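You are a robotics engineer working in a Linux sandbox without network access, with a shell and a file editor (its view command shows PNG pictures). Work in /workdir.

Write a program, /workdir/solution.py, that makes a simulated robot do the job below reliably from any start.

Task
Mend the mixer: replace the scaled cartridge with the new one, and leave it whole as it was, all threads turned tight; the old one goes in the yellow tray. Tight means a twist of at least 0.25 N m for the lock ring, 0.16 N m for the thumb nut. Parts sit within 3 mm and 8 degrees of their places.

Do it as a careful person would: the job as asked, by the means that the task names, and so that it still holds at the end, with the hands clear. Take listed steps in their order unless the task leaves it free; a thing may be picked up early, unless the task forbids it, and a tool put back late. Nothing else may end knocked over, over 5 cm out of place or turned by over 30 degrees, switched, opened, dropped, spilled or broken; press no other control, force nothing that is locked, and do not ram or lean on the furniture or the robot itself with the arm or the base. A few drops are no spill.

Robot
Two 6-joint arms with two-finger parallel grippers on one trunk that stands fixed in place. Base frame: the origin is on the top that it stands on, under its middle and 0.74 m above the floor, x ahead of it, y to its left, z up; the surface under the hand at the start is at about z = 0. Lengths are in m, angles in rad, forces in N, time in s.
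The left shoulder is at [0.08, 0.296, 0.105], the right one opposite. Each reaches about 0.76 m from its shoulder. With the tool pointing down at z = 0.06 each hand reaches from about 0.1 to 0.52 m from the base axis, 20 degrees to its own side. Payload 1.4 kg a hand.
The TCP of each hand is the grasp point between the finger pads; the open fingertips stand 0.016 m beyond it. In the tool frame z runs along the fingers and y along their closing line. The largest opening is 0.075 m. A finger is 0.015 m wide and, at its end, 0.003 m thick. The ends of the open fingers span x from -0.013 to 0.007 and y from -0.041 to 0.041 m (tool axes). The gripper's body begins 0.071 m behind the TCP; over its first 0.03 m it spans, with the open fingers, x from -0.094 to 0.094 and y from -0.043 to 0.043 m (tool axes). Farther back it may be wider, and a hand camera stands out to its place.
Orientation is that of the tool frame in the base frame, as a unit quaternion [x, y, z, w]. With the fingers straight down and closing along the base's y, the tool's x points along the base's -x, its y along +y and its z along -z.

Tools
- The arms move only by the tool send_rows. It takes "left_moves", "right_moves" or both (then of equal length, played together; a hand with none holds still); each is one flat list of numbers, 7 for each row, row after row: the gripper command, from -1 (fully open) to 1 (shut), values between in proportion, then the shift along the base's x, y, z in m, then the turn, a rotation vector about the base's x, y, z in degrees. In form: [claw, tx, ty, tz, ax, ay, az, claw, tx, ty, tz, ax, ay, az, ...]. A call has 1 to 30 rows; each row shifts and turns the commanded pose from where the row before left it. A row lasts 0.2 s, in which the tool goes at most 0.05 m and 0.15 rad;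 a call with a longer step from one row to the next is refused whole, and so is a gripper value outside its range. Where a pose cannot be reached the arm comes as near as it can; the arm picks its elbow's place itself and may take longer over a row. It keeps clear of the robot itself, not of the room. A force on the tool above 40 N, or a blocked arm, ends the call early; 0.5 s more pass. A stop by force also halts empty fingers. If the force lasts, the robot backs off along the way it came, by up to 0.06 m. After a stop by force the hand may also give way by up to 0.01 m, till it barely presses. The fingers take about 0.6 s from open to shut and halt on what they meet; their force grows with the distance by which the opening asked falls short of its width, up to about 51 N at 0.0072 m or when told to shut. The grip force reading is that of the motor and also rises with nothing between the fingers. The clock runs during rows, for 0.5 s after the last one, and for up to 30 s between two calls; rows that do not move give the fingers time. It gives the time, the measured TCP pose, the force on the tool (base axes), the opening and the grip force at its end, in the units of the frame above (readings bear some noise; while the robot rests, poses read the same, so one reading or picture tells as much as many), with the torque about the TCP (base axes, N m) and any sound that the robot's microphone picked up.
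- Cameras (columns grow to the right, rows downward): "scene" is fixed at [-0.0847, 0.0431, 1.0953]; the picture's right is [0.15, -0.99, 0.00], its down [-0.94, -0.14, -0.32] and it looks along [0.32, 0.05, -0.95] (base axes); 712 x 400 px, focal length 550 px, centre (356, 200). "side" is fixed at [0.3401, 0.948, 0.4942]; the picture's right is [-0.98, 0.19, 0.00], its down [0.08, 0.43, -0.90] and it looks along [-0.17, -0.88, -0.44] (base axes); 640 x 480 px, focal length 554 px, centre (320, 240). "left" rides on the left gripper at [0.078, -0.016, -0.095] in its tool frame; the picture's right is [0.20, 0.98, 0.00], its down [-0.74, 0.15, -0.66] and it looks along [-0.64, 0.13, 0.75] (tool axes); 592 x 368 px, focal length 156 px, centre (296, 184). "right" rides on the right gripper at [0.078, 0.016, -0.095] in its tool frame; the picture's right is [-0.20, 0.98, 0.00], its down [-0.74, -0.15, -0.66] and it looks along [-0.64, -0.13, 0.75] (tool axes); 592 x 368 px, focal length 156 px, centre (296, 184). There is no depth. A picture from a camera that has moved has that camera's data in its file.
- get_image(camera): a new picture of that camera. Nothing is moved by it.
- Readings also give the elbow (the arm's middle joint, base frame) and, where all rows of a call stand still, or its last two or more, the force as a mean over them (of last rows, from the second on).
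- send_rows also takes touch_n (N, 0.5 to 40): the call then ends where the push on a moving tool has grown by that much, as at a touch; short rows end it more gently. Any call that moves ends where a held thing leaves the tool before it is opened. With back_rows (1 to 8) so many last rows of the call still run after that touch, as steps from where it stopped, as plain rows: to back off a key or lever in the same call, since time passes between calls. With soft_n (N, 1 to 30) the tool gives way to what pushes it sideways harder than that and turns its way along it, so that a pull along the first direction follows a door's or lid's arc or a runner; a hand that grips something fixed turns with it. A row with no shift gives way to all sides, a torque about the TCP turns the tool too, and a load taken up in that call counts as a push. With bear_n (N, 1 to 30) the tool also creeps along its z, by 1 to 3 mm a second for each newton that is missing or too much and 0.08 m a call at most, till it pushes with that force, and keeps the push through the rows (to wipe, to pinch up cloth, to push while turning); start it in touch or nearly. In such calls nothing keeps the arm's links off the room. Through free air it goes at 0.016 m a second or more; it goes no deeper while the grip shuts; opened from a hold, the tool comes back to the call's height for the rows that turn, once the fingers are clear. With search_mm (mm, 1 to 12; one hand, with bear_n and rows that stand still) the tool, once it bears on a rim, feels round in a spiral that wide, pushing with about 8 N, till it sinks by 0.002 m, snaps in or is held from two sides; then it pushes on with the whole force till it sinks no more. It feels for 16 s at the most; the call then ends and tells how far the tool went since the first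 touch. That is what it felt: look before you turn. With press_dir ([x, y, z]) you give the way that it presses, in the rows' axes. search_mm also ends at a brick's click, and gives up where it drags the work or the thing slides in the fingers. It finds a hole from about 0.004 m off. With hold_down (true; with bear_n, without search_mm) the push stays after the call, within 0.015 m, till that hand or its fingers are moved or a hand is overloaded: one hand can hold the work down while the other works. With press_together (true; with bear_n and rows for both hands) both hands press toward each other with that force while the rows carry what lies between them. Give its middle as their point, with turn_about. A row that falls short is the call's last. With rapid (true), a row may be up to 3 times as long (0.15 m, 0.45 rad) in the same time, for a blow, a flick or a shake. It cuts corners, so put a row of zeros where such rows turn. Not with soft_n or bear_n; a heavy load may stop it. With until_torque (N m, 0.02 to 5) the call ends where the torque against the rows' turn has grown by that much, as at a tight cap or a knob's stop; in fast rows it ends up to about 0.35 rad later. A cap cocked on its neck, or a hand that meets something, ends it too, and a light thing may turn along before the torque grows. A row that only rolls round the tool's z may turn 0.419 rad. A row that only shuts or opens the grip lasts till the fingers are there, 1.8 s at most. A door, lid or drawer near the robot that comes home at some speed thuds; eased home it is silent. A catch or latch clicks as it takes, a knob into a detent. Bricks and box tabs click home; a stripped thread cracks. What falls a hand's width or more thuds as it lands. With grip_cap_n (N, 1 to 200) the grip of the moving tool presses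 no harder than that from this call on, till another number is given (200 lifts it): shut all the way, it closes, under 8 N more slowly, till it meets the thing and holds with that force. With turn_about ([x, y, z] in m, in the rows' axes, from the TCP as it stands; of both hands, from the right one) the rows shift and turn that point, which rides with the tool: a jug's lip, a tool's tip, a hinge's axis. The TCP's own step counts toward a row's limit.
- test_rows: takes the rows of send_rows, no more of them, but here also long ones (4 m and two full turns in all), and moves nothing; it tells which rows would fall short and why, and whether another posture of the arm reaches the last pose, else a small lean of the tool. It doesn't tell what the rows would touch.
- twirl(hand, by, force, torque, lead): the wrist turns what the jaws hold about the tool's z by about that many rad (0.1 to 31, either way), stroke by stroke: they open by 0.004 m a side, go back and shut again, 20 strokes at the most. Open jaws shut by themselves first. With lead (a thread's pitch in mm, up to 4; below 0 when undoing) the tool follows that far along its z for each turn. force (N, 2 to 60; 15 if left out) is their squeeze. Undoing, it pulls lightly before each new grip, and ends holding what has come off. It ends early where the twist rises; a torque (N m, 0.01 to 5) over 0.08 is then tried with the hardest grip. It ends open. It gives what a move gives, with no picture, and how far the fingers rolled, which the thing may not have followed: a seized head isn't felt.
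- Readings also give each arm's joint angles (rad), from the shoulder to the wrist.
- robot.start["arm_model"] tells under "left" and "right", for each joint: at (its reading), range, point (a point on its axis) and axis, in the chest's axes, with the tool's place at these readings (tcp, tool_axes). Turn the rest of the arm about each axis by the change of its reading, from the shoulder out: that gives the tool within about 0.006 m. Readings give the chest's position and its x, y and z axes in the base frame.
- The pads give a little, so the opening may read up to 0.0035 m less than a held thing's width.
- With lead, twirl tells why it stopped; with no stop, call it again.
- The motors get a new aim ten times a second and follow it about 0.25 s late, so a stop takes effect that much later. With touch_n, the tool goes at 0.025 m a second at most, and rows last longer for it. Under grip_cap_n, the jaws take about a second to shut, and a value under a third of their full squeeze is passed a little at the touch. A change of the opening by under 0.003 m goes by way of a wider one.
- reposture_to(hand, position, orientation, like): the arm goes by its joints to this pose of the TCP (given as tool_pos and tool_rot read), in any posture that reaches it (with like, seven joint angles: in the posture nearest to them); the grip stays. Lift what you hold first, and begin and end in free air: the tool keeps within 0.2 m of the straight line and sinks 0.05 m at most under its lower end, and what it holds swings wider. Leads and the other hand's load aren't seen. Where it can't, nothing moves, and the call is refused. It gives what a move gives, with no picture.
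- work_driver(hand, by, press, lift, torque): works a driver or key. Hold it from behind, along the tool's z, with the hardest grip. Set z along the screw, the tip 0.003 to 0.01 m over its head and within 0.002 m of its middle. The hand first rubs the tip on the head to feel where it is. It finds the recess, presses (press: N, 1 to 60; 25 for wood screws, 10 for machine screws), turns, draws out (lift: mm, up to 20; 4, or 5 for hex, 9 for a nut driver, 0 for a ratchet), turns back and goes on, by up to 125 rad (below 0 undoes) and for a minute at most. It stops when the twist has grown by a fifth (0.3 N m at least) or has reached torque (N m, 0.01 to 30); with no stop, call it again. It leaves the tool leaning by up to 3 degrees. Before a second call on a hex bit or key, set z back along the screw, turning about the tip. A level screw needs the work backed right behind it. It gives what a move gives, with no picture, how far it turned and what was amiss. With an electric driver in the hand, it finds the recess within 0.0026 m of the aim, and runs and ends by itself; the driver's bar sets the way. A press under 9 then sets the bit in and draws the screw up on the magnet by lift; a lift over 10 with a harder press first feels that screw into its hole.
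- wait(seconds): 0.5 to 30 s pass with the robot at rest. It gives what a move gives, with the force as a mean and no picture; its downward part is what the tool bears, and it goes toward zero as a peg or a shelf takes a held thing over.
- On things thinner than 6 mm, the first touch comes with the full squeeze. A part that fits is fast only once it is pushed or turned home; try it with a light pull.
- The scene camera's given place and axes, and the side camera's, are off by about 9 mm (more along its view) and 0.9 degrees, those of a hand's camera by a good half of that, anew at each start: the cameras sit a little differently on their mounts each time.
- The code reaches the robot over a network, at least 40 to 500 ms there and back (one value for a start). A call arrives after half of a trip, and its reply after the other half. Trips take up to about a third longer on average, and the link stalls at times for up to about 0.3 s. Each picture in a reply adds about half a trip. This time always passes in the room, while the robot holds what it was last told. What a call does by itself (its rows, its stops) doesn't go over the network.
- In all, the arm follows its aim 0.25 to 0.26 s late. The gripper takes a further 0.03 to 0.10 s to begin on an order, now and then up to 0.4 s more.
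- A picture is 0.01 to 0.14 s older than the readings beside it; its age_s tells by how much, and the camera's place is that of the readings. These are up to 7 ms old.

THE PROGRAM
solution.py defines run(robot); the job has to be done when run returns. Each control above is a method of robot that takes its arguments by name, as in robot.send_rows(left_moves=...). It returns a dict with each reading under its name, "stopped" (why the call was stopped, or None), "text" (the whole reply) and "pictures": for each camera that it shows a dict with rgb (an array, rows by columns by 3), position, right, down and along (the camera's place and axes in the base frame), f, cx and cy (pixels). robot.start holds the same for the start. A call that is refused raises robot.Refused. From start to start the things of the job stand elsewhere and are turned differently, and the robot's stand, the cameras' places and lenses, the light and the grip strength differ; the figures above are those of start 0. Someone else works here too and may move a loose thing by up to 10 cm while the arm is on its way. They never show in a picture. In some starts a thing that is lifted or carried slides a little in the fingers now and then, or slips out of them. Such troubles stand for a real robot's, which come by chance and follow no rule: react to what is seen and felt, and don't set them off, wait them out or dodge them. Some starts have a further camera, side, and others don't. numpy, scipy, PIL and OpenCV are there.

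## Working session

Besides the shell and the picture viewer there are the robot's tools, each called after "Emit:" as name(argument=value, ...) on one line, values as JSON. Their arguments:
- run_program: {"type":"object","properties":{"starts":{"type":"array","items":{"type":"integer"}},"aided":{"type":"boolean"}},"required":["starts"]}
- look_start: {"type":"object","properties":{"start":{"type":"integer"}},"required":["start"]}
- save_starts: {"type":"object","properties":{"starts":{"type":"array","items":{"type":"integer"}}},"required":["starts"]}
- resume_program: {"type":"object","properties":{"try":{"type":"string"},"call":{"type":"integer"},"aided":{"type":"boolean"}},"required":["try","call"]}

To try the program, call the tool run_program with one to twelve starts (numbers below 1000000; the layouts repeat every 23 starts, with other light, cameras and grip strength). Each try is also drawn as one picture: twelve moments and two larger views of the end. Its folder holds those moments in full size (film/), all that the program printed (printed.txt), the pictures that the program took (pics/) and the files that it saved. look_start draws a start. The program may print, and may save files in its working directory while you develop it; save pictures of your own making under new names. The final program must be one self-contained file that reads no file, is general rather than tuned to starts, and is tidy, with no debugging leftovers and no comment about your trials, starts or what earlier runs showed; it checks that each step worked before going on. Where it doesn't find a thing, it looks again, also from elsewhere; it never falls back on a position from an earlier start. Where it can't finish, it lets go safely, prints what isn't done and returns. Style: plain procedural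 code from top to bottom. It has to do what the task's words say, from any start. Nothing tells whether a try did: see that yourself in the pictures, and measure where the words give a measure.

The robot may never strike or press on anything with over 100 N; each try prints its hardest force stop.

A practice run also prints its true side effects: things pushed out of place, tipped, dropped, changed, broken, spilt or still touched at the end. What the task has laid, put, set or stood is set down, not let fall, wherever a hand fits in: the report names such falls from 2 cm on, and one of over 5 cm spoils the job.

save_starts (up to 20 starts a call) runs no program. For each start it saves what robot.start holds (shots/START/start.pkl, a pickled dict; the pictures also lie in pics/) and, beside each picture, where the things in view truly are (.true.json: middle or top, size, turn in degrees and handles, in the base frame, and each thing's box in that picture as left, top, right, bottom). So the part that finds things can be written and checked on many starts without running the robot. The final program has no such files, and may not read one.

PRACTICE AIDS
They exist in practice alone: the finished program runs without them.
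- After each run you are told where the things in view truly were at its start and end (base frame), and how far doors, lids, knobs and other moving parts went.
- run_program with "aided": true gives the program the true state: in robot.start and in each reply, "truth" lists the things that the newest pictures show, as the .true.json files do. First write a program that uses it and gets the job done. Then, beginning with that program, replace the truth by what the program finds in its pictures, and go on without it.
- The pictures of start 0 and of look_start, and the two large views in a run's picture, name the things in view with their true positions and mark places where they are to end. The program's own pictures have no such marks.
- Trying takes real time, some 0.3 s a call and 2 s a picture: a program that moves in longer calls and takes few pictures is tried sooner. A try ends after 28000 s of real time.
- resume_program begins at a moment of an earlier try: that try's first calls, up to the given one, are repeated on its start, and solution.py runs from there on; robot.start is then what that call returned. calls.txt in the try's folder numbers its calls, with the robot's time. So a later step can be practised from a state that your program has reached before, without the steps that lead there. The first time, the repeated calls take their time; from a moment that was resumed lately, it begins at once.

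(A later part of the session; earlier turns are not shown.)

```bash
cd /workdir && ls && wc -l src/* dev/*.py && cat mk.sh && cat src/1_arm.py
```

```text
b.sh
dev
mk.sh
pics
runs
shots
solution.py
src
start0
tools
v
   326 src/1_arm.py
   309 src/2_see.py
   225 src/3_find.py
   348 src/4_job.py
    22 dev/an.py
    90 dev/base.py
    86 dev/base_old.py
    16 dev/e1.py
    25 dev/e10.py
    26 dev/e11.py
    33 dev/e12.py
    25 dev/e13.py
    30 dev/e14.py
    15 dev/e15.py
    16 dev/e2.py
    11 dev/e3.py
    15 dev/e4.py
    15 dev/e5.py
    15 dev/e6.py
    13 dev/e7.py
    17 dev/e8.py
    27 dev/e9.py
    18 dev/jo.py
    32 dev/km.py
   110 dev/loc.py
    56 dev/loc_old.py
    64 dev/mock.py
    15 dev/plate1.py
    47 dev/plate2.py
    25 dev/plate3.py
    41 dev/plate4.py
    24 dev/plate5.py
   112 dev/spy.py
    16 dev/tips1.py
    29 dev/tips2.py
  2294 total
#!/bin/bash
cd /workdir
if [ "$1" = final ]; then cat src/*.py > solution.py; else cat src/*.py dev/spy.py $2 > solution.py; fi
python3 -c "import ast;ast.parse(open('solution.py').read())" && wc -l solution.py
python3 -m pyflakes solution.py 2>/dev/null
"""Replace the cartridge of a mixer tap, using the left arm and its camera.

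The arm is soft and its readings are off, so its errors are estimated from the outline of the
mixer's base plate, its friction is learnt as it moves, and every contact is made by pressing
gently until the hand stops sinking. Lengths are in m, angles in rad.
"""
from types import SimpleNamespace

import cv2
import numpy as np
from scipy.ndimage import gaussian_filter1d
from scipy.optimize import least_squares
from scipy.spatial.transform import Rotation

deg = np.radians
UP = np.array([0., 0., 1.])
JOINTS = [0, 1, 3, 4, 5, 6]          # the entries of a joint reading that are real joints
FINGERTIP = np.array([0., 0., .014])  # from the TCP; "the hand" always means this point
FULL_OPENING = .075
FULL_GRIP = 200
LEAN = deg(13)                       # the wrist reaches above the mixer only with the tool leaning
STRAIGHTEST = 2.55                   # the elbow's reading at the longest reach that is used
TRAVEL_HEIGHT = .19
TRAVEL_RADIUS = .26

# What is estimated: offsets of joints 2 to 6, tilt of the arm's foot (2), its height, the mixer's
# x, y and turn, and the play of each joint at the moment of the newest picture.
LASTING = 11
ESTIMATE_START = np.r_[.008, .008, -.04, 0, 0, 0, -.022, -.002, np.zeros(9)]
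ESTIMATE_SPREAD = np.r_[.012, .012, .03, .02, .06, .008, .01, .004, .015, .015, .1,
                        .003, .001, .001, .002, .002, .002]

now = SimpleNamespace()              # everything known about the arm and the work


class Stuck(Exception):
    """A step cannot be done."""


class Dropped(Stuck):
    """The held part has left the fingers."""


# ---------------------------------------------------------------- geometry

def turn(vector):
    return Rotation.from_rotvec(vector).as_matrix()


def turn_vector(matrix):
    return Rotation.from_matrix(matrix).as_rotvec()


def spin(yaw):
    return turn(UP * yaw)


def tool_axes(yaw, lean=LEAN):
    """Fingers down, leaning outward along the heading `yaw` and closing across it."""
    return spin(yaw) @ turn([0, -lean, 0]) @ np.diag([-1., 1., -1.])


def heading(axes):
    return np.arctan2(-axes[0, 1], axes[1, 1])


def wrap(angle):
    return (angle + np.pi) % (2 * np.pi) - np.pi


def at_height(point, z):
    return np.array([point[0], point[1], z])


def around_arm(radius, azimuth, z):
    return now.foot + [radius * np.cos(azimuth), radius * np.sin(azimuth), z]


def azimuth_of(point):
    return np.arctan2(point[1] - now.foot[1], point[0] - now.foot[0])


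def apart(a, b):
    return np.hypot(a[0] - b[0], a[1] - b[1])


def nearest_rotation(matrix):
    u, _, vt = np.linalg.svd(np.array(matrix, float))
    return u @ vt


# ---------------------------------------------------------------- kinematics

def read_model(start):
    model, chest = start["arm_model"]["left"], np.array(start["chest position"])
    axes = np.array(model["axis"])[JOINTS]
    now.joint_axes = axes / np.linalg.norm(axes, axis=1, keepdims=True)
    now.joint_points = np.array(model["point"])[JOINTS] + chest
    now.home = np.array(model["at"])[JOINTS]
    now.home_pose = np.array(model["tcp"]) + chest, nearest_rotation(model["tool_axes"]).T
    now.limits = np.array(model["range"])[JOINTS].T
    now.foot = at_height(now.joint_points[0], 0)


def forward(q):
    """Position, axes and Jacobian of the TCP as the robot itself reckons them."""
    rotation, shift, axes, points = np.eye(3), np.zeros(3), [], []
    for axis, point, step in zip(now.joint_axes, now.joint_points,
                                 turn(now.joint_axes * (q - now.home)[:, None])):
        axes.append(rotation @ axis)
        points.append(rotation @ point + shift)
        rotation = rotation @ step
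        shift = points[-1] - rotation @ point
    tcp = rotation @ now.home_pose[0] + shift
    jacobian = np.hstack([np.cross(axes, tcp - np.array(points)), axes]).T
    return tcp, rotation @ now.home_pose[1], jacobian


def inverse(position, axes, q):
    q = np.array(q, float)
    for _ in range(60):
        p, r, jacobian = forward(q)
        error = np.r_[position - p, turn_vector(axes @ r.T)]
        if np.abs(error).max() < 1e-6:
            break
        step = np.linalg.solve(jacobian.T @ jacobian + 1e-6 * np.eye(6), jacobian.T @ error)
        q += step * min(1, .4 / np.abs(step).max())
    q[5] = wrap(q[5])
    return q


def arm_errors(estimate):
    return np.r_[0, estimate[:5]] + estimate[LASTING:], turn([estimate[5], estimate[6], 0]), UP * estimate[7]


def hand(q=None, estimate=None):
    """Where the fingertips truly are, and the tool's axes."""
    offsets, tilt, rise = arm_errors(now.estimate if estimate is None else estimate)
    p, r, _ = forward((now.q if q is None else q) + offsets)
    return tilt @ (p + r @ FINGERTIP - now.foot) + now.foot + rise, tilt @ r


def joints_for(position, axes, q=None):
    """Joint readings that put the hand there. Where the arm cannot, the tool leans outward more."""
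    if q is None:
        q = now.home + np.r_[azimuth_of(position) - azimuth_of(now.home_pose[0]), np.zeros(5)]
    offsets, tilt, rise = arm_errors(now.estimate)
    position, axes, q = tilt.T @ (position - now.foot - rise) + now.foot, tilt.T @ axes, q + offsets
    across = spin(azimuth_of(position))[:, 1]
    for _ in range(25):
        found = inverse(position - axes @ FINGERTIP, axes, q)
        if found[2] > STRAIGHTEST or np.linalg.norm(forward(found)[0] + axes @ FINGERTIP - position) > 1e-4:
            more = .04
        else:
            q, more = found, .55 * (found[3] - offsets[3] - (now.limits[1, 3] - .03))
        if more < 5e-5:
            break
        axes = turn(-more * across) @ axes
    return q - offsets


def reachable(position, axes):
    q = joints_for(position, axes)
    p, r = hand(q)
    return (np.all(q > now.limits[0] + .02) and np.all(q < now.limits[1] - .02)
            and np.linalg.norm(p - position) < .001 and np.linalg.norm(turn_vector(r @ axes.T)) < deg(1))


# ---------------------------------------------------------------- motion

def note_reading(reply):
    now.reading = reply
    now.q = inverse(np.array(reply["left_tool_pos"]), Rotation.from_quat(reply["left_tool_rot"]).as_matrix(),
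                    np.array(reply["left_joint angles"])[JOINTS])


def opening():
    return now.reading["left_gripper_width"]


def twist():
    return now.reading["left_ft_torque"][2]


def reposture(side, position, axes, **options):
    note_reading(now.robot.reposture_to(hand=side, position=[float(v) for v in position],
                                        orientation=Rotation.from_matrix(axes).as_quat().tolist(), **options))


def renew_aim():
    """After a call that ended early the commanded pose is only roughly known: set it anew."""
    aim = np.clip(now.q, now.limits[0] + .03, now.limits[1] - .03)
    try:
        reposture("left", *forward(aim)[:2], like=np.insert(aim, 2, 0).tolist())
    except now.robot.Refused:
        return
    now.aim, now.aim_known = aim, True


def send(rows):
    """Play rows. True if all of them were played."""
    for first in range(0, len(rows), 30):
        reply = now.robot.send_rows(left_moves=np.ravel(rows[first:first + 30]).tolist(), grip_cap_n=now.squeeze)
        note_reading(reply)
        now.heard = reply["text"]
        if reply["stopped"] or "out of reach" in reply["text"]:
            now.aim, now.aim_known = now.q, False
            return False
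    return True


def follow(path, touching=False):
    """Go through joint readings; a plain number in the path is an opening for the fingers.

    A joint stops short of its aim by its friction, so each aim leads by that much in the way the
    joint is going. Moves through free air improve the figures for this."""
    rows, aim, at = [], now.aim, now.q
    lead, way = aim - at, np.zeros(6)
    for item in path:
        if np.isscalar(item):
            rows += [[now.claw] + [0] * 6] * bool(rows)
            now.claw = float(np.clip(1 - 2 * item / FULL_OPENING, -1, 1))
            rows.append([now.claw] + [0] * 6)
            continue
        moves = np.abs(item - at) > 7e-4
        way, at = np.where(moves, np.sign(item - at), way), np.where(moves, item, at)
        lead = np.where(moves, now.sag + way * now.friction, lead)
        goal = np.clip(at + lead, now.limits[0] + .004, now.limits[1] - .004)
        (p0, r0, _), (p1, r1, _) = forward(aim), forward(goal)
        shift, rotation = p1 - p0, turn_vector(r1 @ r0.T)
        count = int(max(np.linalg.norm(shift) / .049, np.linalg.norm(rotation) / .149)) + 1
        rows += [[now.claw, *shift / count, *np.degrees(rotation) / count]] * count
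        aim = goal
    before, done = now.q, send(rows + [[now.claw] + [0] * 6])
    if done:
        now.aim = aim
        if now.aim_known and not touching:
            miss = np.clip(at - now.q, -.005, .005) * (np.abs(now.q - before) > .004) * np.abs(way)
            now.sag = now.sag + .3 * miss
            now.friction = np.clip(now.friction + .15 * miss * way, .002, .03)
    if now.held and opening() < now.held.width - .004:
        part, now.held = now.held.part, None
        part.place = at_height(hand()[0], 0), spin(heading(hand()[1]))
        raise Dropped(f"the {part.name} slipped out of the fingers")
    return done


def through(poses, q=None):
    path = [now.q if q is None else q]
    for position, axes in poses:
        path.append(joints_for(position, axes, path[-1]))
    return path[1:]


def straight(position, axes, step):
    p, r = hand()
    rotation = turn_vector(axes @ r.T)
    count = int(max(np.linalg.norm(position - p) / step, np.linalg.norm(rotation) / .1)) + 1
    return through((p + (position - p) * t, turn(rotation * t) @ r) for t in np.arange(1, count + 1) / count)


def arc(position, first, last):
    """The hand's path for turning about the upright through `position` between two headings."""
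    count = int(abs(last - first) / .125) + 1
    return through((position, tool_axes(yaw)) for yaw in np.linspace(first, last, count + 1)[1:])


def sweep(first, last):
    """An even path between two joint readings."""
    count = int(np.linalg.norm(last - first) / .125) + 1
    return list(np.linspace(first, last, count + 1)[1:])


def go(position, axes, step=.02, touching=False):
    return follow(straight(position, axes, step), touching)


def grip(width, squeeze=FULL_GRIP):
    now.squeeze = squeeze
    follow([width], touching=True)


def rise(height=TRAVEL_HEIGHT):
    p, r = hand()
    if p[2] < height - .01:
        go(at_height(p, height), r, .012)
    if not now.aim_known:
        renew_aim()


def travel(position, axes):
    """Go over everything on the table to a pose, coming down to it from above."""
    now.estimate[LASTING:] = 0
    for _ in range(2):
        rise()
        above = at_height(position, max(TRAVEL_HEIGHT, position[2]))
        stops = [now.q, joints_for(above, axes)]
        azimuths = azimuth_of(hand()[0]), azimuth_of(position)
        if max(azimuths) > 0 and min(azimuths) < deg(55) and abs(azimuths[1] - azimuths[0]) > deg(25):
            inner = sorted(np.clip(deg([0, 50]), min(azimuths), max(azimuths)), key=lambda a: abs(a - azimuths[0]))
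            stops[1:1] = [joints_for(around_arm(TRAVEL_RADIUS, a, above[2]), tool_axes(a)) for a in inner]
        path = [q for first, last in zip(stops, stops[1:]) for q in sweep(first, last)]
        heights = np.linspace(above[2], position[2], int((above[2] - position[2]) / .025) + 2)[1:]
        if follow(path + through(((at_height(position, z), axes) for z in heights), stops[-1])):
            return
    raise Stuck("the arm cannot get to " + str(np.round(position, 2)))


def press_down(position, axes, lowest, push=.009):
    """Sink along the upright through `position` until something stops the hand, which then presses
    with about 1 N for each mm of `push`. False if nothing did above the height `lowest`."""
    while hand()[0][2] > lowest:
        before = hand()[0][2]
        go(at_height(position, before - push), axes, .005, touching=True)
        if before - hand()[0][2] < .002:
            return True
    return False


def relax():
    """Stay in place and stop pressing."""
    p0, r0, _ = forward(now.aim)
    aim = np.clip(now.q + now.sag, now.limits[0] + .004, now.limits[1] - .004)
    p1, r1, _ = forward(aim)
    if send([[now.claw, *(p1 - p0) / 3, *np.degrees(turn_vector(r1 @ r0.T)) / 3]] * 3):
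        now.aim = aim
```

```bash
cd /workdir && cat src/2_see.py
```

```text
# ---------------------------------------------------------------- shapes
# A shape is a list of convex pieces, each given by points on it.

def lathe(*profile, count=40):
    a = np.arange(count) * 2 * np.pi / count
    return np.vstack([np.c_[r * np.cos(a), r * np.sin(a), np.full(count, z)] for r, z in profile])


def box(xs, ys, zs, rounding=0):
    corners = np.array([[x, y, z] for x in np.add(xs, [rounding, -rounding])
                        for y in np.add(ys, [rounding, -rounding]) for z in np.add(zs, [rounding, -rounding])])
    if not rounding:
        return corners
    ball = lathe(*[(np.cos(e), np.sin(e)) for e in np.linspace(-np.pi / 2, np.pi / 2, 13)], count=16)
    return (corners[:, None] + rounding * ball).reshape(-1, 3)


def placed(shape, position, axes):
    return [piece @ axes.T + position for piece in shape]


def fingers(width):
    """Both fingers in the hand's frame."""
    levels = [box((-.0048, .0071), (-.0001, .0027), (-.001, -.001)),
              box((-.0274, .0068), (.0006, .0075), (-.027, -.027)),
              box((-.0545, .007), (.0027, .0197), (-.057, -.057))]
    return [(np.vstack(levels[k:k + 2]) + [0, width / 2, 0]) * [1, side, 1] for side in (1, -1) for k in (0, 1)]


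PALM = box((-.058, .04), (-.094, .094), (-.13, -.078))
CAMERA_PLACE = np.array([.078, -.016, -.1091])
CAMERA_AXES = turn(deg([-34.335, -27.945, 74.696]))
TRUNK = [lathe((.06, 0), (.06, .02), count=12), lathe((.025, 0), (.025, 1), count=12)]

# The mixer, from the foot of its axis, with the spout along -x.
PLATE = box((-.0498, .0552), (-.085, .085), (.0008, .0228), .0074)
ON_PLATE = [lathe((.030, .018), (.028, .093), (.022, .104)), box((-.1, 0), (-.014, .014), (.05, .082)),
            box((-.013, .013), (-.108, -.088), (0, .004)), box((-.013, .013), (.088, .108), (0, .004))]

# Its parts, each from the foot of its own axis. seat: the height of that in the mixer; entry: the
# height at which it must be well centred; grip: where the fingertips go; width: what they then
# read; gap: how far they open for it; faces: outlines that pictures show well, with their colours.
STEM = [lathe((.0117, .035), (.0117, .042), (.0095, .055)), lathe((.0078, .055), (.0078, .068), (.003, .086))]
BARREL = lathe((.0173, 0), (.0173, .035))
LUG = box((-.02, -.017), (-.003, .003), (.028, .035))
DOTS = [lathe((.0029, .02), count=16) + [-.0682, side, 0] for side in (-.004, .004)]


def describe(name, seat, entry, grip, width, gap, solid, faces, **special):
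    usual = dict(mark=faces[0][1], keyed=False, slope=0, screen=[], thread=None, place=None)
    return SimpleNamespace(name=name, seat=seat, entry=entry, grip=np.array(grip), width=width, gap=gap,
                           solid=solid, faces=faces, **{**usual, **special})


OLD, NEW = (describe(name, .070, .110, (0, 0, .046), .0187, .04, [BARREL, LUG] + STEM, [([BARREL], "blue")],
                     keyed=True, screen=STEM) for name in ("old cartridge", "new cartridge"))
RING = describe("lock ring", .093, .111, (0, 0, .006), .047, .07, [lathe((.0238, 0), (.0238, .016))],
                [([lathe((.0239, 0), (.0239, .0146), (.0226, .016))], "yellow")],
                thread=SimpleNamespace(angle=deg(1080), length=.005, swing=deg(80), clutch=22, snug=.14, tight=.42))
COLLAR = describe("limit collar", .112, .131, (0, 0, .003), .0285, .05, [lathe((.0145, 0), (.0145, .009))],
                  [([lathe((.0147, 0), (.0147, .009))], "reddish")], mark="red")
DOME = describe("cover dome", .092, .116, (0, 0, .006), .0525, .075,
                [lathe((.0265, 0), (.0265, .0185), (.0195, .033))],
                [([lathe((.0193, .033))], "chrome")])
HANDLE = describe("handle", .126, .162, (-.03, 0, .009), .0215, .045,
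                  [lathe((.016, 0), (.016, .02)), box((-.08, 0), (-.011, .011), (.013, .02))],
                  [([lathe((.0162, .0197)), box((-.0787, 0), (-.0104, .0104), (.017, .019))], "chrome"),
                   (DOTS[:1], "blue"), (DOTS[1:], "red")], keyed=True, slope=deg(11))
NUT = describe("thumb nut", .146, .162, (0, 0, .006), .024, .045, [lathe((.0125, 0), (.0125, .016))],
               [([lathe((.0122, .0137), (.0107, .016))], "chrome")],
               thread=SimpleNamespace(angle=deg(1400), length=.004, swing=deg(55), clutch=28, snug=.1, tight=.3))
PARTS = [OLD, NEW, RING, COLLAR, DOME, HANDLE, NUT]
DROOP = deg(4)                       # of the handle without its nut


def mixer(estimate=None):
    x, y, yaw = (now.estimate if estimate is None else estimate)[8:LASTING]
    return np.array([x, y, 0]), spin(yaw)


def on_plate(estimate=None):
    fitted = [piece + UP * part.seat for part in now.fitted for piece in part.solid]
    return placed(ON_PLATE + fitted, *mixer(estimate))


def in_hand():
    """All that rides on the hand, in its frame."""
    held = placed(now.held.part.solid, now.held.position, now.held.axes) if now.held else []
    return fingers(opening()) + [PALM] + held


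# ---------------------------------------------------------------- colours
# Pictures are divided by the table's colour, which takes out exposure and colour cast.

def hues(rgb):
    r, g, b = np.moveaxis(np.log(np.maximum(rgb, 0) + .1), -1, 0)
    return r - g, b - g, rgb[..., 1]


def balanced(rgb):
    rgb = np.asarray(rgb, np.float32)
    small = cv2.blur(rgb, (5, 5))[::4, ::4].reshape(-1, 3)
    greenness = small[:, 1] / (small[:, 0] + 15)
    table = np.median(small[greenness >= np.percentile(greenness, 85)], axis=0)
    table = np.median(small[coloured(small / table, "table")], axis=0)
    return rgb / table


def coloured(rgb, colour):
    red, blue, light = hues(rgb)
    if colour == "table":
        return (np.abs(red) < .13) & (np.abs(blue) < .2)
    if colour == "white":
        return (red > .1) & (red < .5) & (blue > .03) & (blue < .45) & (light > 1.15)
    if colour == "dark":
        return (red > .05) & (light < .85)
    if colour == "chrome":
        return (red > .13) & (red < .7) & (blue > -.35)
    if colour == "reddish":
        return red > .13
    if colour == "red":
        return (red > .65) & (red + blue > .35)
    if colour == "blue":
        return (blue > .4) & (blue - red > .4)
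    return (blue < -.4) & (red > .1) & (red + blue < .35)


def edge_strength(slope, colour):
    """How strongly a change of the channels speaks for leaving the colour."""
    if colour in ("chrome", "reddish", "red"):
        return np.linalg.norm(slope, axis=-1)
    return slope @ {"white": [-.5, 0, -.5], "dark": [.3, .6, .1], "blue": [0, .7, -.7], "yellow": [-.6, 0, .6]}[colour]


# ---------------------------------------------------------------- cameras

def take_picture():
    picture = now.robot.get_image(camera="left")["pictures"]["left"]
    return SimpleNamespace(rgb=balanced(picture["rgb"]), f=picture["f"],
                           centre=np.array([picture["cx"], picture["cy"]]) - .5)


def view_from(picture, position, axes, hidden, mount=None):
    """A picture with the camera's place for a pose of the hand, and the shapes that block its view."""
    mount = now.mount if mount is None else mount
    return SimpleNamespace(**vars(picture), position=position + axes @ (CAMERA_PLACE + mount[:3]),
                           axes=axes @ turn(mount[3:]) @ CAMERA_AXES, hidden=hidden)


def look(hidden=()):
    return view_from(take_picture(), *hand(), placed(in_hand(), *hand()) + list(hidden))


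def project(view, points):
    local = (points - view.position) @ view.axes
    return view.f * local[..., :2] / np.maximum(local[..., 2:], 1e-3) + view.centre


def in_front(view, piece):
    """A convex piece without what lies behind the camera."""
    depth = ((piece - view.position) @ view.axes[:, 2:]) - .01
    ahead = depth[:, 0] > 0
    share = depth[ahead, None] / (depth[ahead, None] - depth[~ahead])
    return np.vstack([piece[ahead], (piece[ahead, None] * (1 - share) + piece[~ahead] * share).reshape(-1, 3)])


def cover(view, shape, margin=0):
    """Mask of the pixels that a shape covers."""
    mask = np.zeros(view.rgb.shape[:2], np.uint8)
    for piece in shape:
        pixels = np.round(project(view, in_front(view, piece)) * 8).astype(np.int32)
        if len(pixels):
            cv2.fillConvexPoly(mask, cv2.convexHull(pixels), 1, shift=3)
    return cv2.dilate(mask, disc(margin))


def sample(image, pixels, method=cv2.INTER_LINEAR):
    pixels = np.atleast_3d(pixels.T).T.astype(np.float32)
    return cv2.remap(image, pixels[..., 0], pixels[..., 1], method)


# ---------------------------------------------------------------- maps of the table

CELL = .002
GRID = np.stack(np.meshgrid(np.arange(-.2, .75, CELL), np.arange(-.4, .95, CELL), [0.], indexing="ij"), -1)[:, :, 0]


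def cells(points):
    """The row and column of GRID under points."""
    index = np.round((points - GRID[0, 0])[..., :2] / CELL).astype(int)
    return tuple(np.moveaxis(np.clip(index, 0, np.subtract(GRID.shape[:2], 1)), -1, 0))


def distances(point):
    return np.linalg.norm((GRID - point)[..., :2], axis=2)


def disc(radius):
    return cv2.getStructuringElement(cv2.MORPH_ELLIPSE, (2 * radius + 1,) * 2)


def from_above(view, colour, z):
    """For each cell of GRID at the height z: 1 if it shows the colour, 0 if not, and 0.5 if it is not seen."""
    mask = (coloured(view.rgb, colour) - .5) * (cover(view, view.hidden, 2) == 0)
    return sample(mask.astype(np.float32), project(view, GRID + UP * z)) + .5


def relief(shape):
    """The height of a shape over each cell of GRID, and -1 beside it."""
    heights = np.full(GRID.shape[:2], -1, np.float32)
    for piece in sorted(shape, key=lambda piece: piece[:, 2].max()):
        corners = np.column_stack(cells(piece)[::-1]).astype(np.int32)
        cv2.fillConvexPoly(heights, cv2.convexHull(corners), float(piece[:, 2].max()))
    return heights


def likeness(mask, shape):
    """For each cell, how well the mask is filled under the shape and empty around it (up to 1)."""
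    inside = (relief(placed(shape, GRID[70, 70], np.eye(3)))[:141, :141] > -1).astype(np.uint8)
    around = cv2.dilate(inside, disc(7)) - cv2.dilate(inside, disc(3))
    return cv2.filter2D(mask, -1, inside / inside.sum() - around / around.sum())


def peaks(scores, count):
    """The best few (score, place on the table, index of the map) in several maps of scores."""
    best, which = np.max(scores, 0), np.argmax(scores, 0)
    for _ in range(count):
        cell = np.unravel_index(best.argmax(), best.shape)
        yield best[cell], GRID[cell], which[cell]
        cv2.circle(best, (int(cell[1]), int(cell[0])), 10, -9, -1)


# ---------------------------------------------------------------- fitting outlines

def outline(view, shape):
    """Visible spots on a shape's outline: each lies between two of its points and has a normal."""
    height, width = view.rgb.shape[:2]
    pixels = [project(view, piece) for piece in shape]
    hulls = [cv2.convexHull(p.astype(np.float32), returnPoints=False)[:, 0] for p in pixels]
    sides = [np.roll(p[h], -1, 0) - p[h] for p, h in zip(pixels, hulls)]
    lengths = [np.linalg.norm(s, axis=1) + 1e-9 for s in sides]
    normals = [np.c_[s[:, 1], -s[:, 0]] / n[:, None] for s, n in zip(sides, lengths)]
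    mask, spots, first = cover(view, view.hidden, 2), [], 0
    for k, hull in enumerate(hulls):
        along = np.r_[0, np.cumsum(lengths[k])]
        marks = np.arange(1e-10, along[-1], max(1.7, along[-1] / 400))
        side = np.searchsorted(along, marks) - 1
        i, j, n = hull[side], np.roll(hull, -1)[side], normals[k][side]
        blend = ((marks - along[side]) / lengths[k][side])[:, None]
        at = project(view, shape[k][i] * (1 - blend) + shape[k][j] * blend)
        shown = (at > 4).all(1) & (at < [width - 5, height - 5]).all(1)
        shown &= sample(mask, at, cv2.INTER_NEAREST)[0] == 0
        for other in set(range(len(shape))) - {k}:
            reach = (pixels[other][hulls[other]] * normals[other]).sum(1)
            shown &= ((at + n) @ normals[other].T - reach).max(1) > .7
        spots.append([v[shown] for v in (i + first, j + first, blend, n, at)])
        first += len(shape[k])
    return [np.concatenate(column) for column in zip(*spots)]


def match_outline(view, shape, colour, reach):
    """Pair the spots of the outline with edges of the colour up to `reach` pixels from them."""
    i, j, blend, normal, at = outline(view, shape)
    if not len(i):
        return (i, j, blend, normal, at), 0
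    steps = np.arange(-reach - 3, reach + 3.01, .25)
    pixels = at[:, None] + steps[:, None] * normal[:, None]
    tangent = np.c_[-normal[:, 1], normal[:, 0]][:, None]
    rgb = sum(sample(view.rgb, pixels + side * tangent, cv2.INTER_CUBIC) for side in (-.7, 0, .7)) / 3
    fall = edge_strength(4 * gaussian_filter1d(rgb, 2., axis=1, order=1), colour)
    inside = coloured(rgb, colour)
    edge = (fall >= np.roll(fall, 1, 1)) & (fall > np.roll(fall, -1, 1)) & np.roll(inside, 7, 1)
    edge &= np.roll(coloured(rgb, "table") if colour == "white" else ~inside | (colour == "dark"), -10, 1)
    strength = (fall * edge)[:, 12:-12]
    best, rows = strength.argmax(1) + 12, np.arange(len(i))
    before, peak, after = fall[rows, best - 1], fall[rows, best], fall[rows, best + 1]
    offset = steps[best] + .125 * (before - after) / np.minimum(before - 2 * peak + after, -1e-6)
    found = strength.max(1) > .035
    return [v[found] for v in (i, j, blend, normal, at + offset[:, None] * normal)], len(i)


def misfit(view, shape, pairs):
    i, j, blend, normal, edge = pairs
    points = np.vstack(shape)
    return ((project(view, points[i] * (1 - blend) + points[j] * blend) - edge) * normal).sum(1)


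def fit_outline(scene, start, covariance, reaches):
    """Adjust the numbers x until shapes fit their pictures; scene(x) lists (view, shape, colour).

    Gives x, its covariance, and the number and share of the visible spots that fit."""
    x, weight = start, np.linalg.inv(np.linalg.cholesky(covariance))
    for reach in reaches:
        matches = [match_outline(*seen, reach) for seen in scene(x)]

        def misfits(x):
            return np.concatenate([misfit(view, shape, m[0]) for (view, shape, _), m in zip(scene(x), matches)])

        def residuals(x):
            r = misfits(x) / (.3 + .15 * reach)
            return np.r_[1.5 * np.sign(r) * np.sqrt(np.log1p(r * r)), weight @ (x - start)]

        result = least_squares(residuals, x, x_scale=.01, ftol=1e-4)
        x = result.x
    count = int((np.abs(misfits(x)) < 1).sum())
    return SimpleNamespace(x=x, covariance=np.linalg.inv(result.jac.T @ result.jac),
                           count=count, share=count / max(sum(m[1] for m in matches), 1))
```

```bash
cd /workdir && cat src/3_find.py
```

```text
# ---------------------------------------------------------------- finding the mixer

def station(azimuth):
    """A pose to look at the table from, clear of everything on it."""
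    azimuth = np.clip(azimuth, deg(-58), deg(110))
    return around_arm(TRAVEL_RADIUS, azimuth, TRAVEL_HEIGHT), tool_axes(azimuth)


def calibrate_camera():
    """Find how the camera sits on the hand from the outlines of the fingers."""
    shots = []
    for width in (.03, FULL_OPENING):
        grip(width)
        shots.append((take_picture(), opening()))
    roots = [box((-.06, .01), (-.07, .07), (-.07, -.047))]
    fit = fit_outline(lambda x: [(view_from(picture, np.zeros(3), np.eye(3), roots, x), fingers(width), "dark")
                                 for picture, width in shots],
                      np.zeros(6), np.diag([.004] * 3 + [.005] * 3) ** 2, (14, 10, 6, 3, 2, 1.5))
    if fit.share > .5:
        now.mount = fit.x
    return fit.share > .5


def locate(reaches=(6, 3, 2, 1.5)):
    """Improve the estimate of the arm's errors and the mixer's place from the outline of its plate."""
    picture, own = take_picture(), in_hand()

    def scene(x):
        pose = hand(estimate=x)
        return [(view_from(picture, *pose, placed(own, *pose) + on_plate(x)), placed([PLATE], *mixer(x)), "white")]

    covariance = np.diag(ESTIMATE_SPREAD ** 2)
    covariance[:LASTING, :LASTING] = now.covariance[:LASTING, :LASTING]
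    fit = fit_outline(scene, np.r_[now.estimate[:LASTING], np.zeros(6)], covariance, reaches)
    good = fit.count > 40 and fit.share > .35
    if good:
        now.estimate, now.covariance = fit.x, fit.covariance
    return good


def find_mixer():
    yaws = deg(np.arange(-40, 41, 5))
    for azimuth in deg([-25, 5, -50, 35, -10]):
        travel(*station(azimuth))
        white = from_above(look(), "white", PLATE[:, 2].max())
        scores = [likeness(white, placed([PLATE], np.zeros(3), spin(yaw))) - (distances(now.foot) > .45) for yaw in yaws]
        score, place, which = next(peaks(scores, 1))
        now.estimate[8:LASTING] = *place[:2], yaws[which]
        if score > .3 and locate((20, 14, 8, 4, 2, 1.5)):
            break
    else:
        raise Stuck("the mixer is not to be seen")
    azimuth, seen = azimuth_of(mixer()[0]), 0
    for outward, sideways, roll, lean in ((-.02, 0, 0, 13), (-.04, -.06, 40, 18), (.02, 0, 0, 24),
                                          (-.07, .12, -40, 18), (-.05, 0, 50, 18), (0, 0, -45, 16)):
        travel(mixer()[0] + spin(azimuth) @ [outward, sideways, .2], tool_axes(azimuth + deg(roll), deg(lean)))
        seen += locate((10, 6, 3, 2, 1.5))
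    if seen < 3:
        raise Stuck("the mixer's plate is not seen well enough")


def bearing(sightings, marks, plain):
    """The turn about its axis at which a part's blue marks fit the pictures, and how blue they are.

    sightings: (view, the part's position); plain: what is blue whichever way the part is turned."""
    yaws = deg(np.arange(-180, 180))
    points = marks @ np.swapaxes(turn(UP * yaws[:, None]), 1, 2)
    score = np.zeros(len(yaws))
    for view, position in sightings:
        red, blue, _ = hues(view.rgb)
        known = cover(view, view.hidden + placed(plain, position, np.eye(3)), 1)
        excess = np.clip((blue - red) / .8, 0, 1) * (known == 0)
        score += sample(excess, project(view, points + position)).mean(1)
    score = gaussian_filter1d(score, 3, mode="wrap")
    return yaws[score.argmax()], score.max()


# ---------------------------------------------------------------- finding things on the table

def resting(part, position, yaw):
    """The pose of a part that stands on the table; the handle tips onto its lever."""
    return position + UP * part.solid[0][:, 0].max() * np.sin(part.slope), spin(yaw) @ turn([0, -part.slope, 0])


def fixtures():
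    return TRUNK + placed([PLATE[::9]], *mixer()) + on_plate() + [lathe((.08, 0), (.08, .1)) + now.foot]


def fit_part(part, picture, start, covariance, reaches):
    """Fit x, y, z, turn and apparent size of a part that stands on the table."""
    blocked = placed(in_hand(), *hand()) + on_plate()

    def scene(x):
        position, axes = resting(part, x[:3], x[3])
        view = view_from(picture, *hand(), blocked + placed(part.screen, position, axes))
        return [(view, placed(shape, position, axes * (1 + x[4])), colour) for shape, colour in part.faces]

    fit = fit_outline(scene, start, covariance, reaches)
    fit.view = scene(fit.x)[0][0]
    return fit


def search(part):
    """Look for a part in one picture, best near its last known place. Gives a fit or None."""
    picture, (shape, _) = take_picture(), part.faces[0]
    others = [piece for other in PARTS if other.place and other is not part
              for piece in placed(other.solid, *other.place)]
    view = view_from(picture, *hand(), placed(in_hand(), *hand()) + fixtures())
    mask = from_above(view, part.mark, np.vstack(shape)[:, 2].mean())
    yaws = deg(np.arange(0, 360, 10)) if part is HANDLE else [0]
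    doubt = 9. * (distances(now.foot) > .65) + .2 * (relief(others) > -1)
    if part.place:
        doubt += .7 * distances(part.place[0])
    scores = [likeness(mask, placed(shape, np.zeros(3), spin(yaw))) - doubt for yaw in yaws]
    spread = np.diag([.01, .01, .002, .15 if part is HANDLE else 1e-4, .015]) ** 2
    z = part.place[0][2] - resting(part, np.zeros(3), 0)[0][2] if part.place else 0
    fits = [(score, fit_part(part, picture, np.r_[place[:2], z, yaws[which], 0], spread, (6, 4, 2.5, 1.5)))
            for score, place, which in peaks(scores, 3) if score > .15]
    fits = [(score + fit.share, fit) for score, fit in fits if fit.share > .2]
    return max(fits, key=lambda pair: pair[0])[1] if fits else None


def find(part):
    """Look for a part from where it should be in view, then from all around."""
    first = azimuth_of(part.place[0]) if part.place else deg(-55)
    for azimuth in [first, first + .4, first - .4] + sorted(deg([-55, -20, 20, 60, 100]), key=lambda a: abs(a - first)):
        travel(*station(azimuth))
        fit = search(part)
        if fit:
            part.place = resting(part, fit.x[:3], fit.x[3])
            return fit
    raise Stuck(f"the {part.name} is not to be seen")


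def track(part, fit):
    """Improve a part's fit with a new picture. None if it is no longer there."""
    drift = np.diag([.001, .001, .0004, .005 * (part is HANDLE), .003]) ** 2
    fit = fit_part(part, take_picture(), fit.x, fit.covariance + drift, (6, 4, 2.5, 1.5))
    if fit.share < .2:
        return None
    part.place = resting(part, fit.x[:3], fit.x[3])
    return fit


def find_tray():
    """The middle of the tray's floor."""
    for azimuth in deg([-55, -35, -15, 15, 50]):
        travel(*station(azimuth))
        place = see_tray()
        if place is not None:
            return place
    raise Stuck("the yellow tray is not to be seen")


def see_tray():
    yellow = from_above(look(on_plate()), "yellow", .012)
    smooth = cv2.GaussianBlur(yellow, (0, 0), .03 / CELL) * (distances(now.foot) < .72)
    return GRID[smooth > smooth.max() - .03].mean(0) if smooth.max() > .62 else None


def free_spot(part):
    """A place with room for a part and the fingers, on the free side of the arm."""
    for azimuth in deg([75, 95, 55]):
        travel(*station(azimuth))
        free = cv2.medianBlur(np.uint8(from_above(look(), "table", 0) > .6), 5)
        taken = relief(fixtures() + [piece for other in PARTS if other.place
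                                     for piece in placed(other.solid, *other.place)]) > -1
        room = cv2.distanceTransform(free * ~taken, cv2.DIST_L2, 5) * CELL
        options = []
        for radius in np.arange(.22, .37, .02):
            for angle in azimuth + deg(np.arange(-32, 33, 4)):
                spot = around_arm(radius, angle, 0)
                footprint = np.vstack(placed(part.solid, spot, spin(angle)))
                options.append((min(room[cells(footprint)].min(), .07) - .02 * abs(radius - .3) - .002 * angle, spot))
        score, spot = max(options, key=lambda option: option[0])
        if score > .03:
            return spot
    raise Stuck("there is no free place on the table")


# ---------------------------------------------------------------- choosing a grip

def surroundings(part, margin):
    """The height of all that the hand must keep clear of when it goes for a part, grown by a margin."""
    others = [piece for other in PARTS if other.place and other is not part
              for piece in placed(other.solid, *other.place)]
    return cv2.dilate(relief(fixtures() + others), disc(round(margin / CELL))) + margin


def clear(position, axes, gap, heights):
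    edges = [piece[:8] + (piece[8:] - piece[:8]) * t for piece in fingers(gap) for t in np.linspace(0, 1, 6)]
    points = np.vstack(edges + [lathe((.1, -.085), (.07, -.085), (.04, -.085), (.1, -.15))]) @ axes.T + position
    return np.all(points[:, 2] > heights[cells(points)])


def suits_mixer(part, yaw, lean):
    """Whether a part that is gripped so, relative to itself, can be fitted without a new grip."""
    base, axes = mixer()
    return lean == LEAN and not (part.keyed and abs(wrap(heading(axes) + yaw - azimuth_of(base))) > deg(62))


def choose_grip(part):
    """The heading and lean of the hand relative to a part on the table."""
    position, axes = part.place
    point = position + axes @ part.grip
    options = [(yaw, lean) for lean in (LEAN, deg(21), deg(29), deg(37))
               for yaw in (deg([0, 180]) if part is HANDLE else deg(np.arange(-180, 180, 10)))]

    def effort(option):
        roll = abs(wrap(heading(axes) + option[0] - azimuth_of(point)))
        at_mixer = abs(wrap(heading(mixer()[1]) + option[0] - azimuth_of(mixer()[0]))) * part.keyed
        return roll ** 2 + 2 * option[1] + (at_mixer ** 2 if suits_mixer(part, *option) else 10)

    wide, narrow = surroundings(part, .01), surroundings(part, .004)
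    costs = {}
    for option in options:
        r = axes @ tool_axes(*option)
        cramped = 0 if clear(point, r, part.gap, wide) else 3 if clear(point, r, part.gap, narrow) else 30
        costs[option] = effort(option) + cramped
    for option in sorted(options, key=costs.get):
        if reachable(point, axes @ tool_axes(*option)):
            return option
    raise Stuck(f"the {part.name} is out of reach")
```

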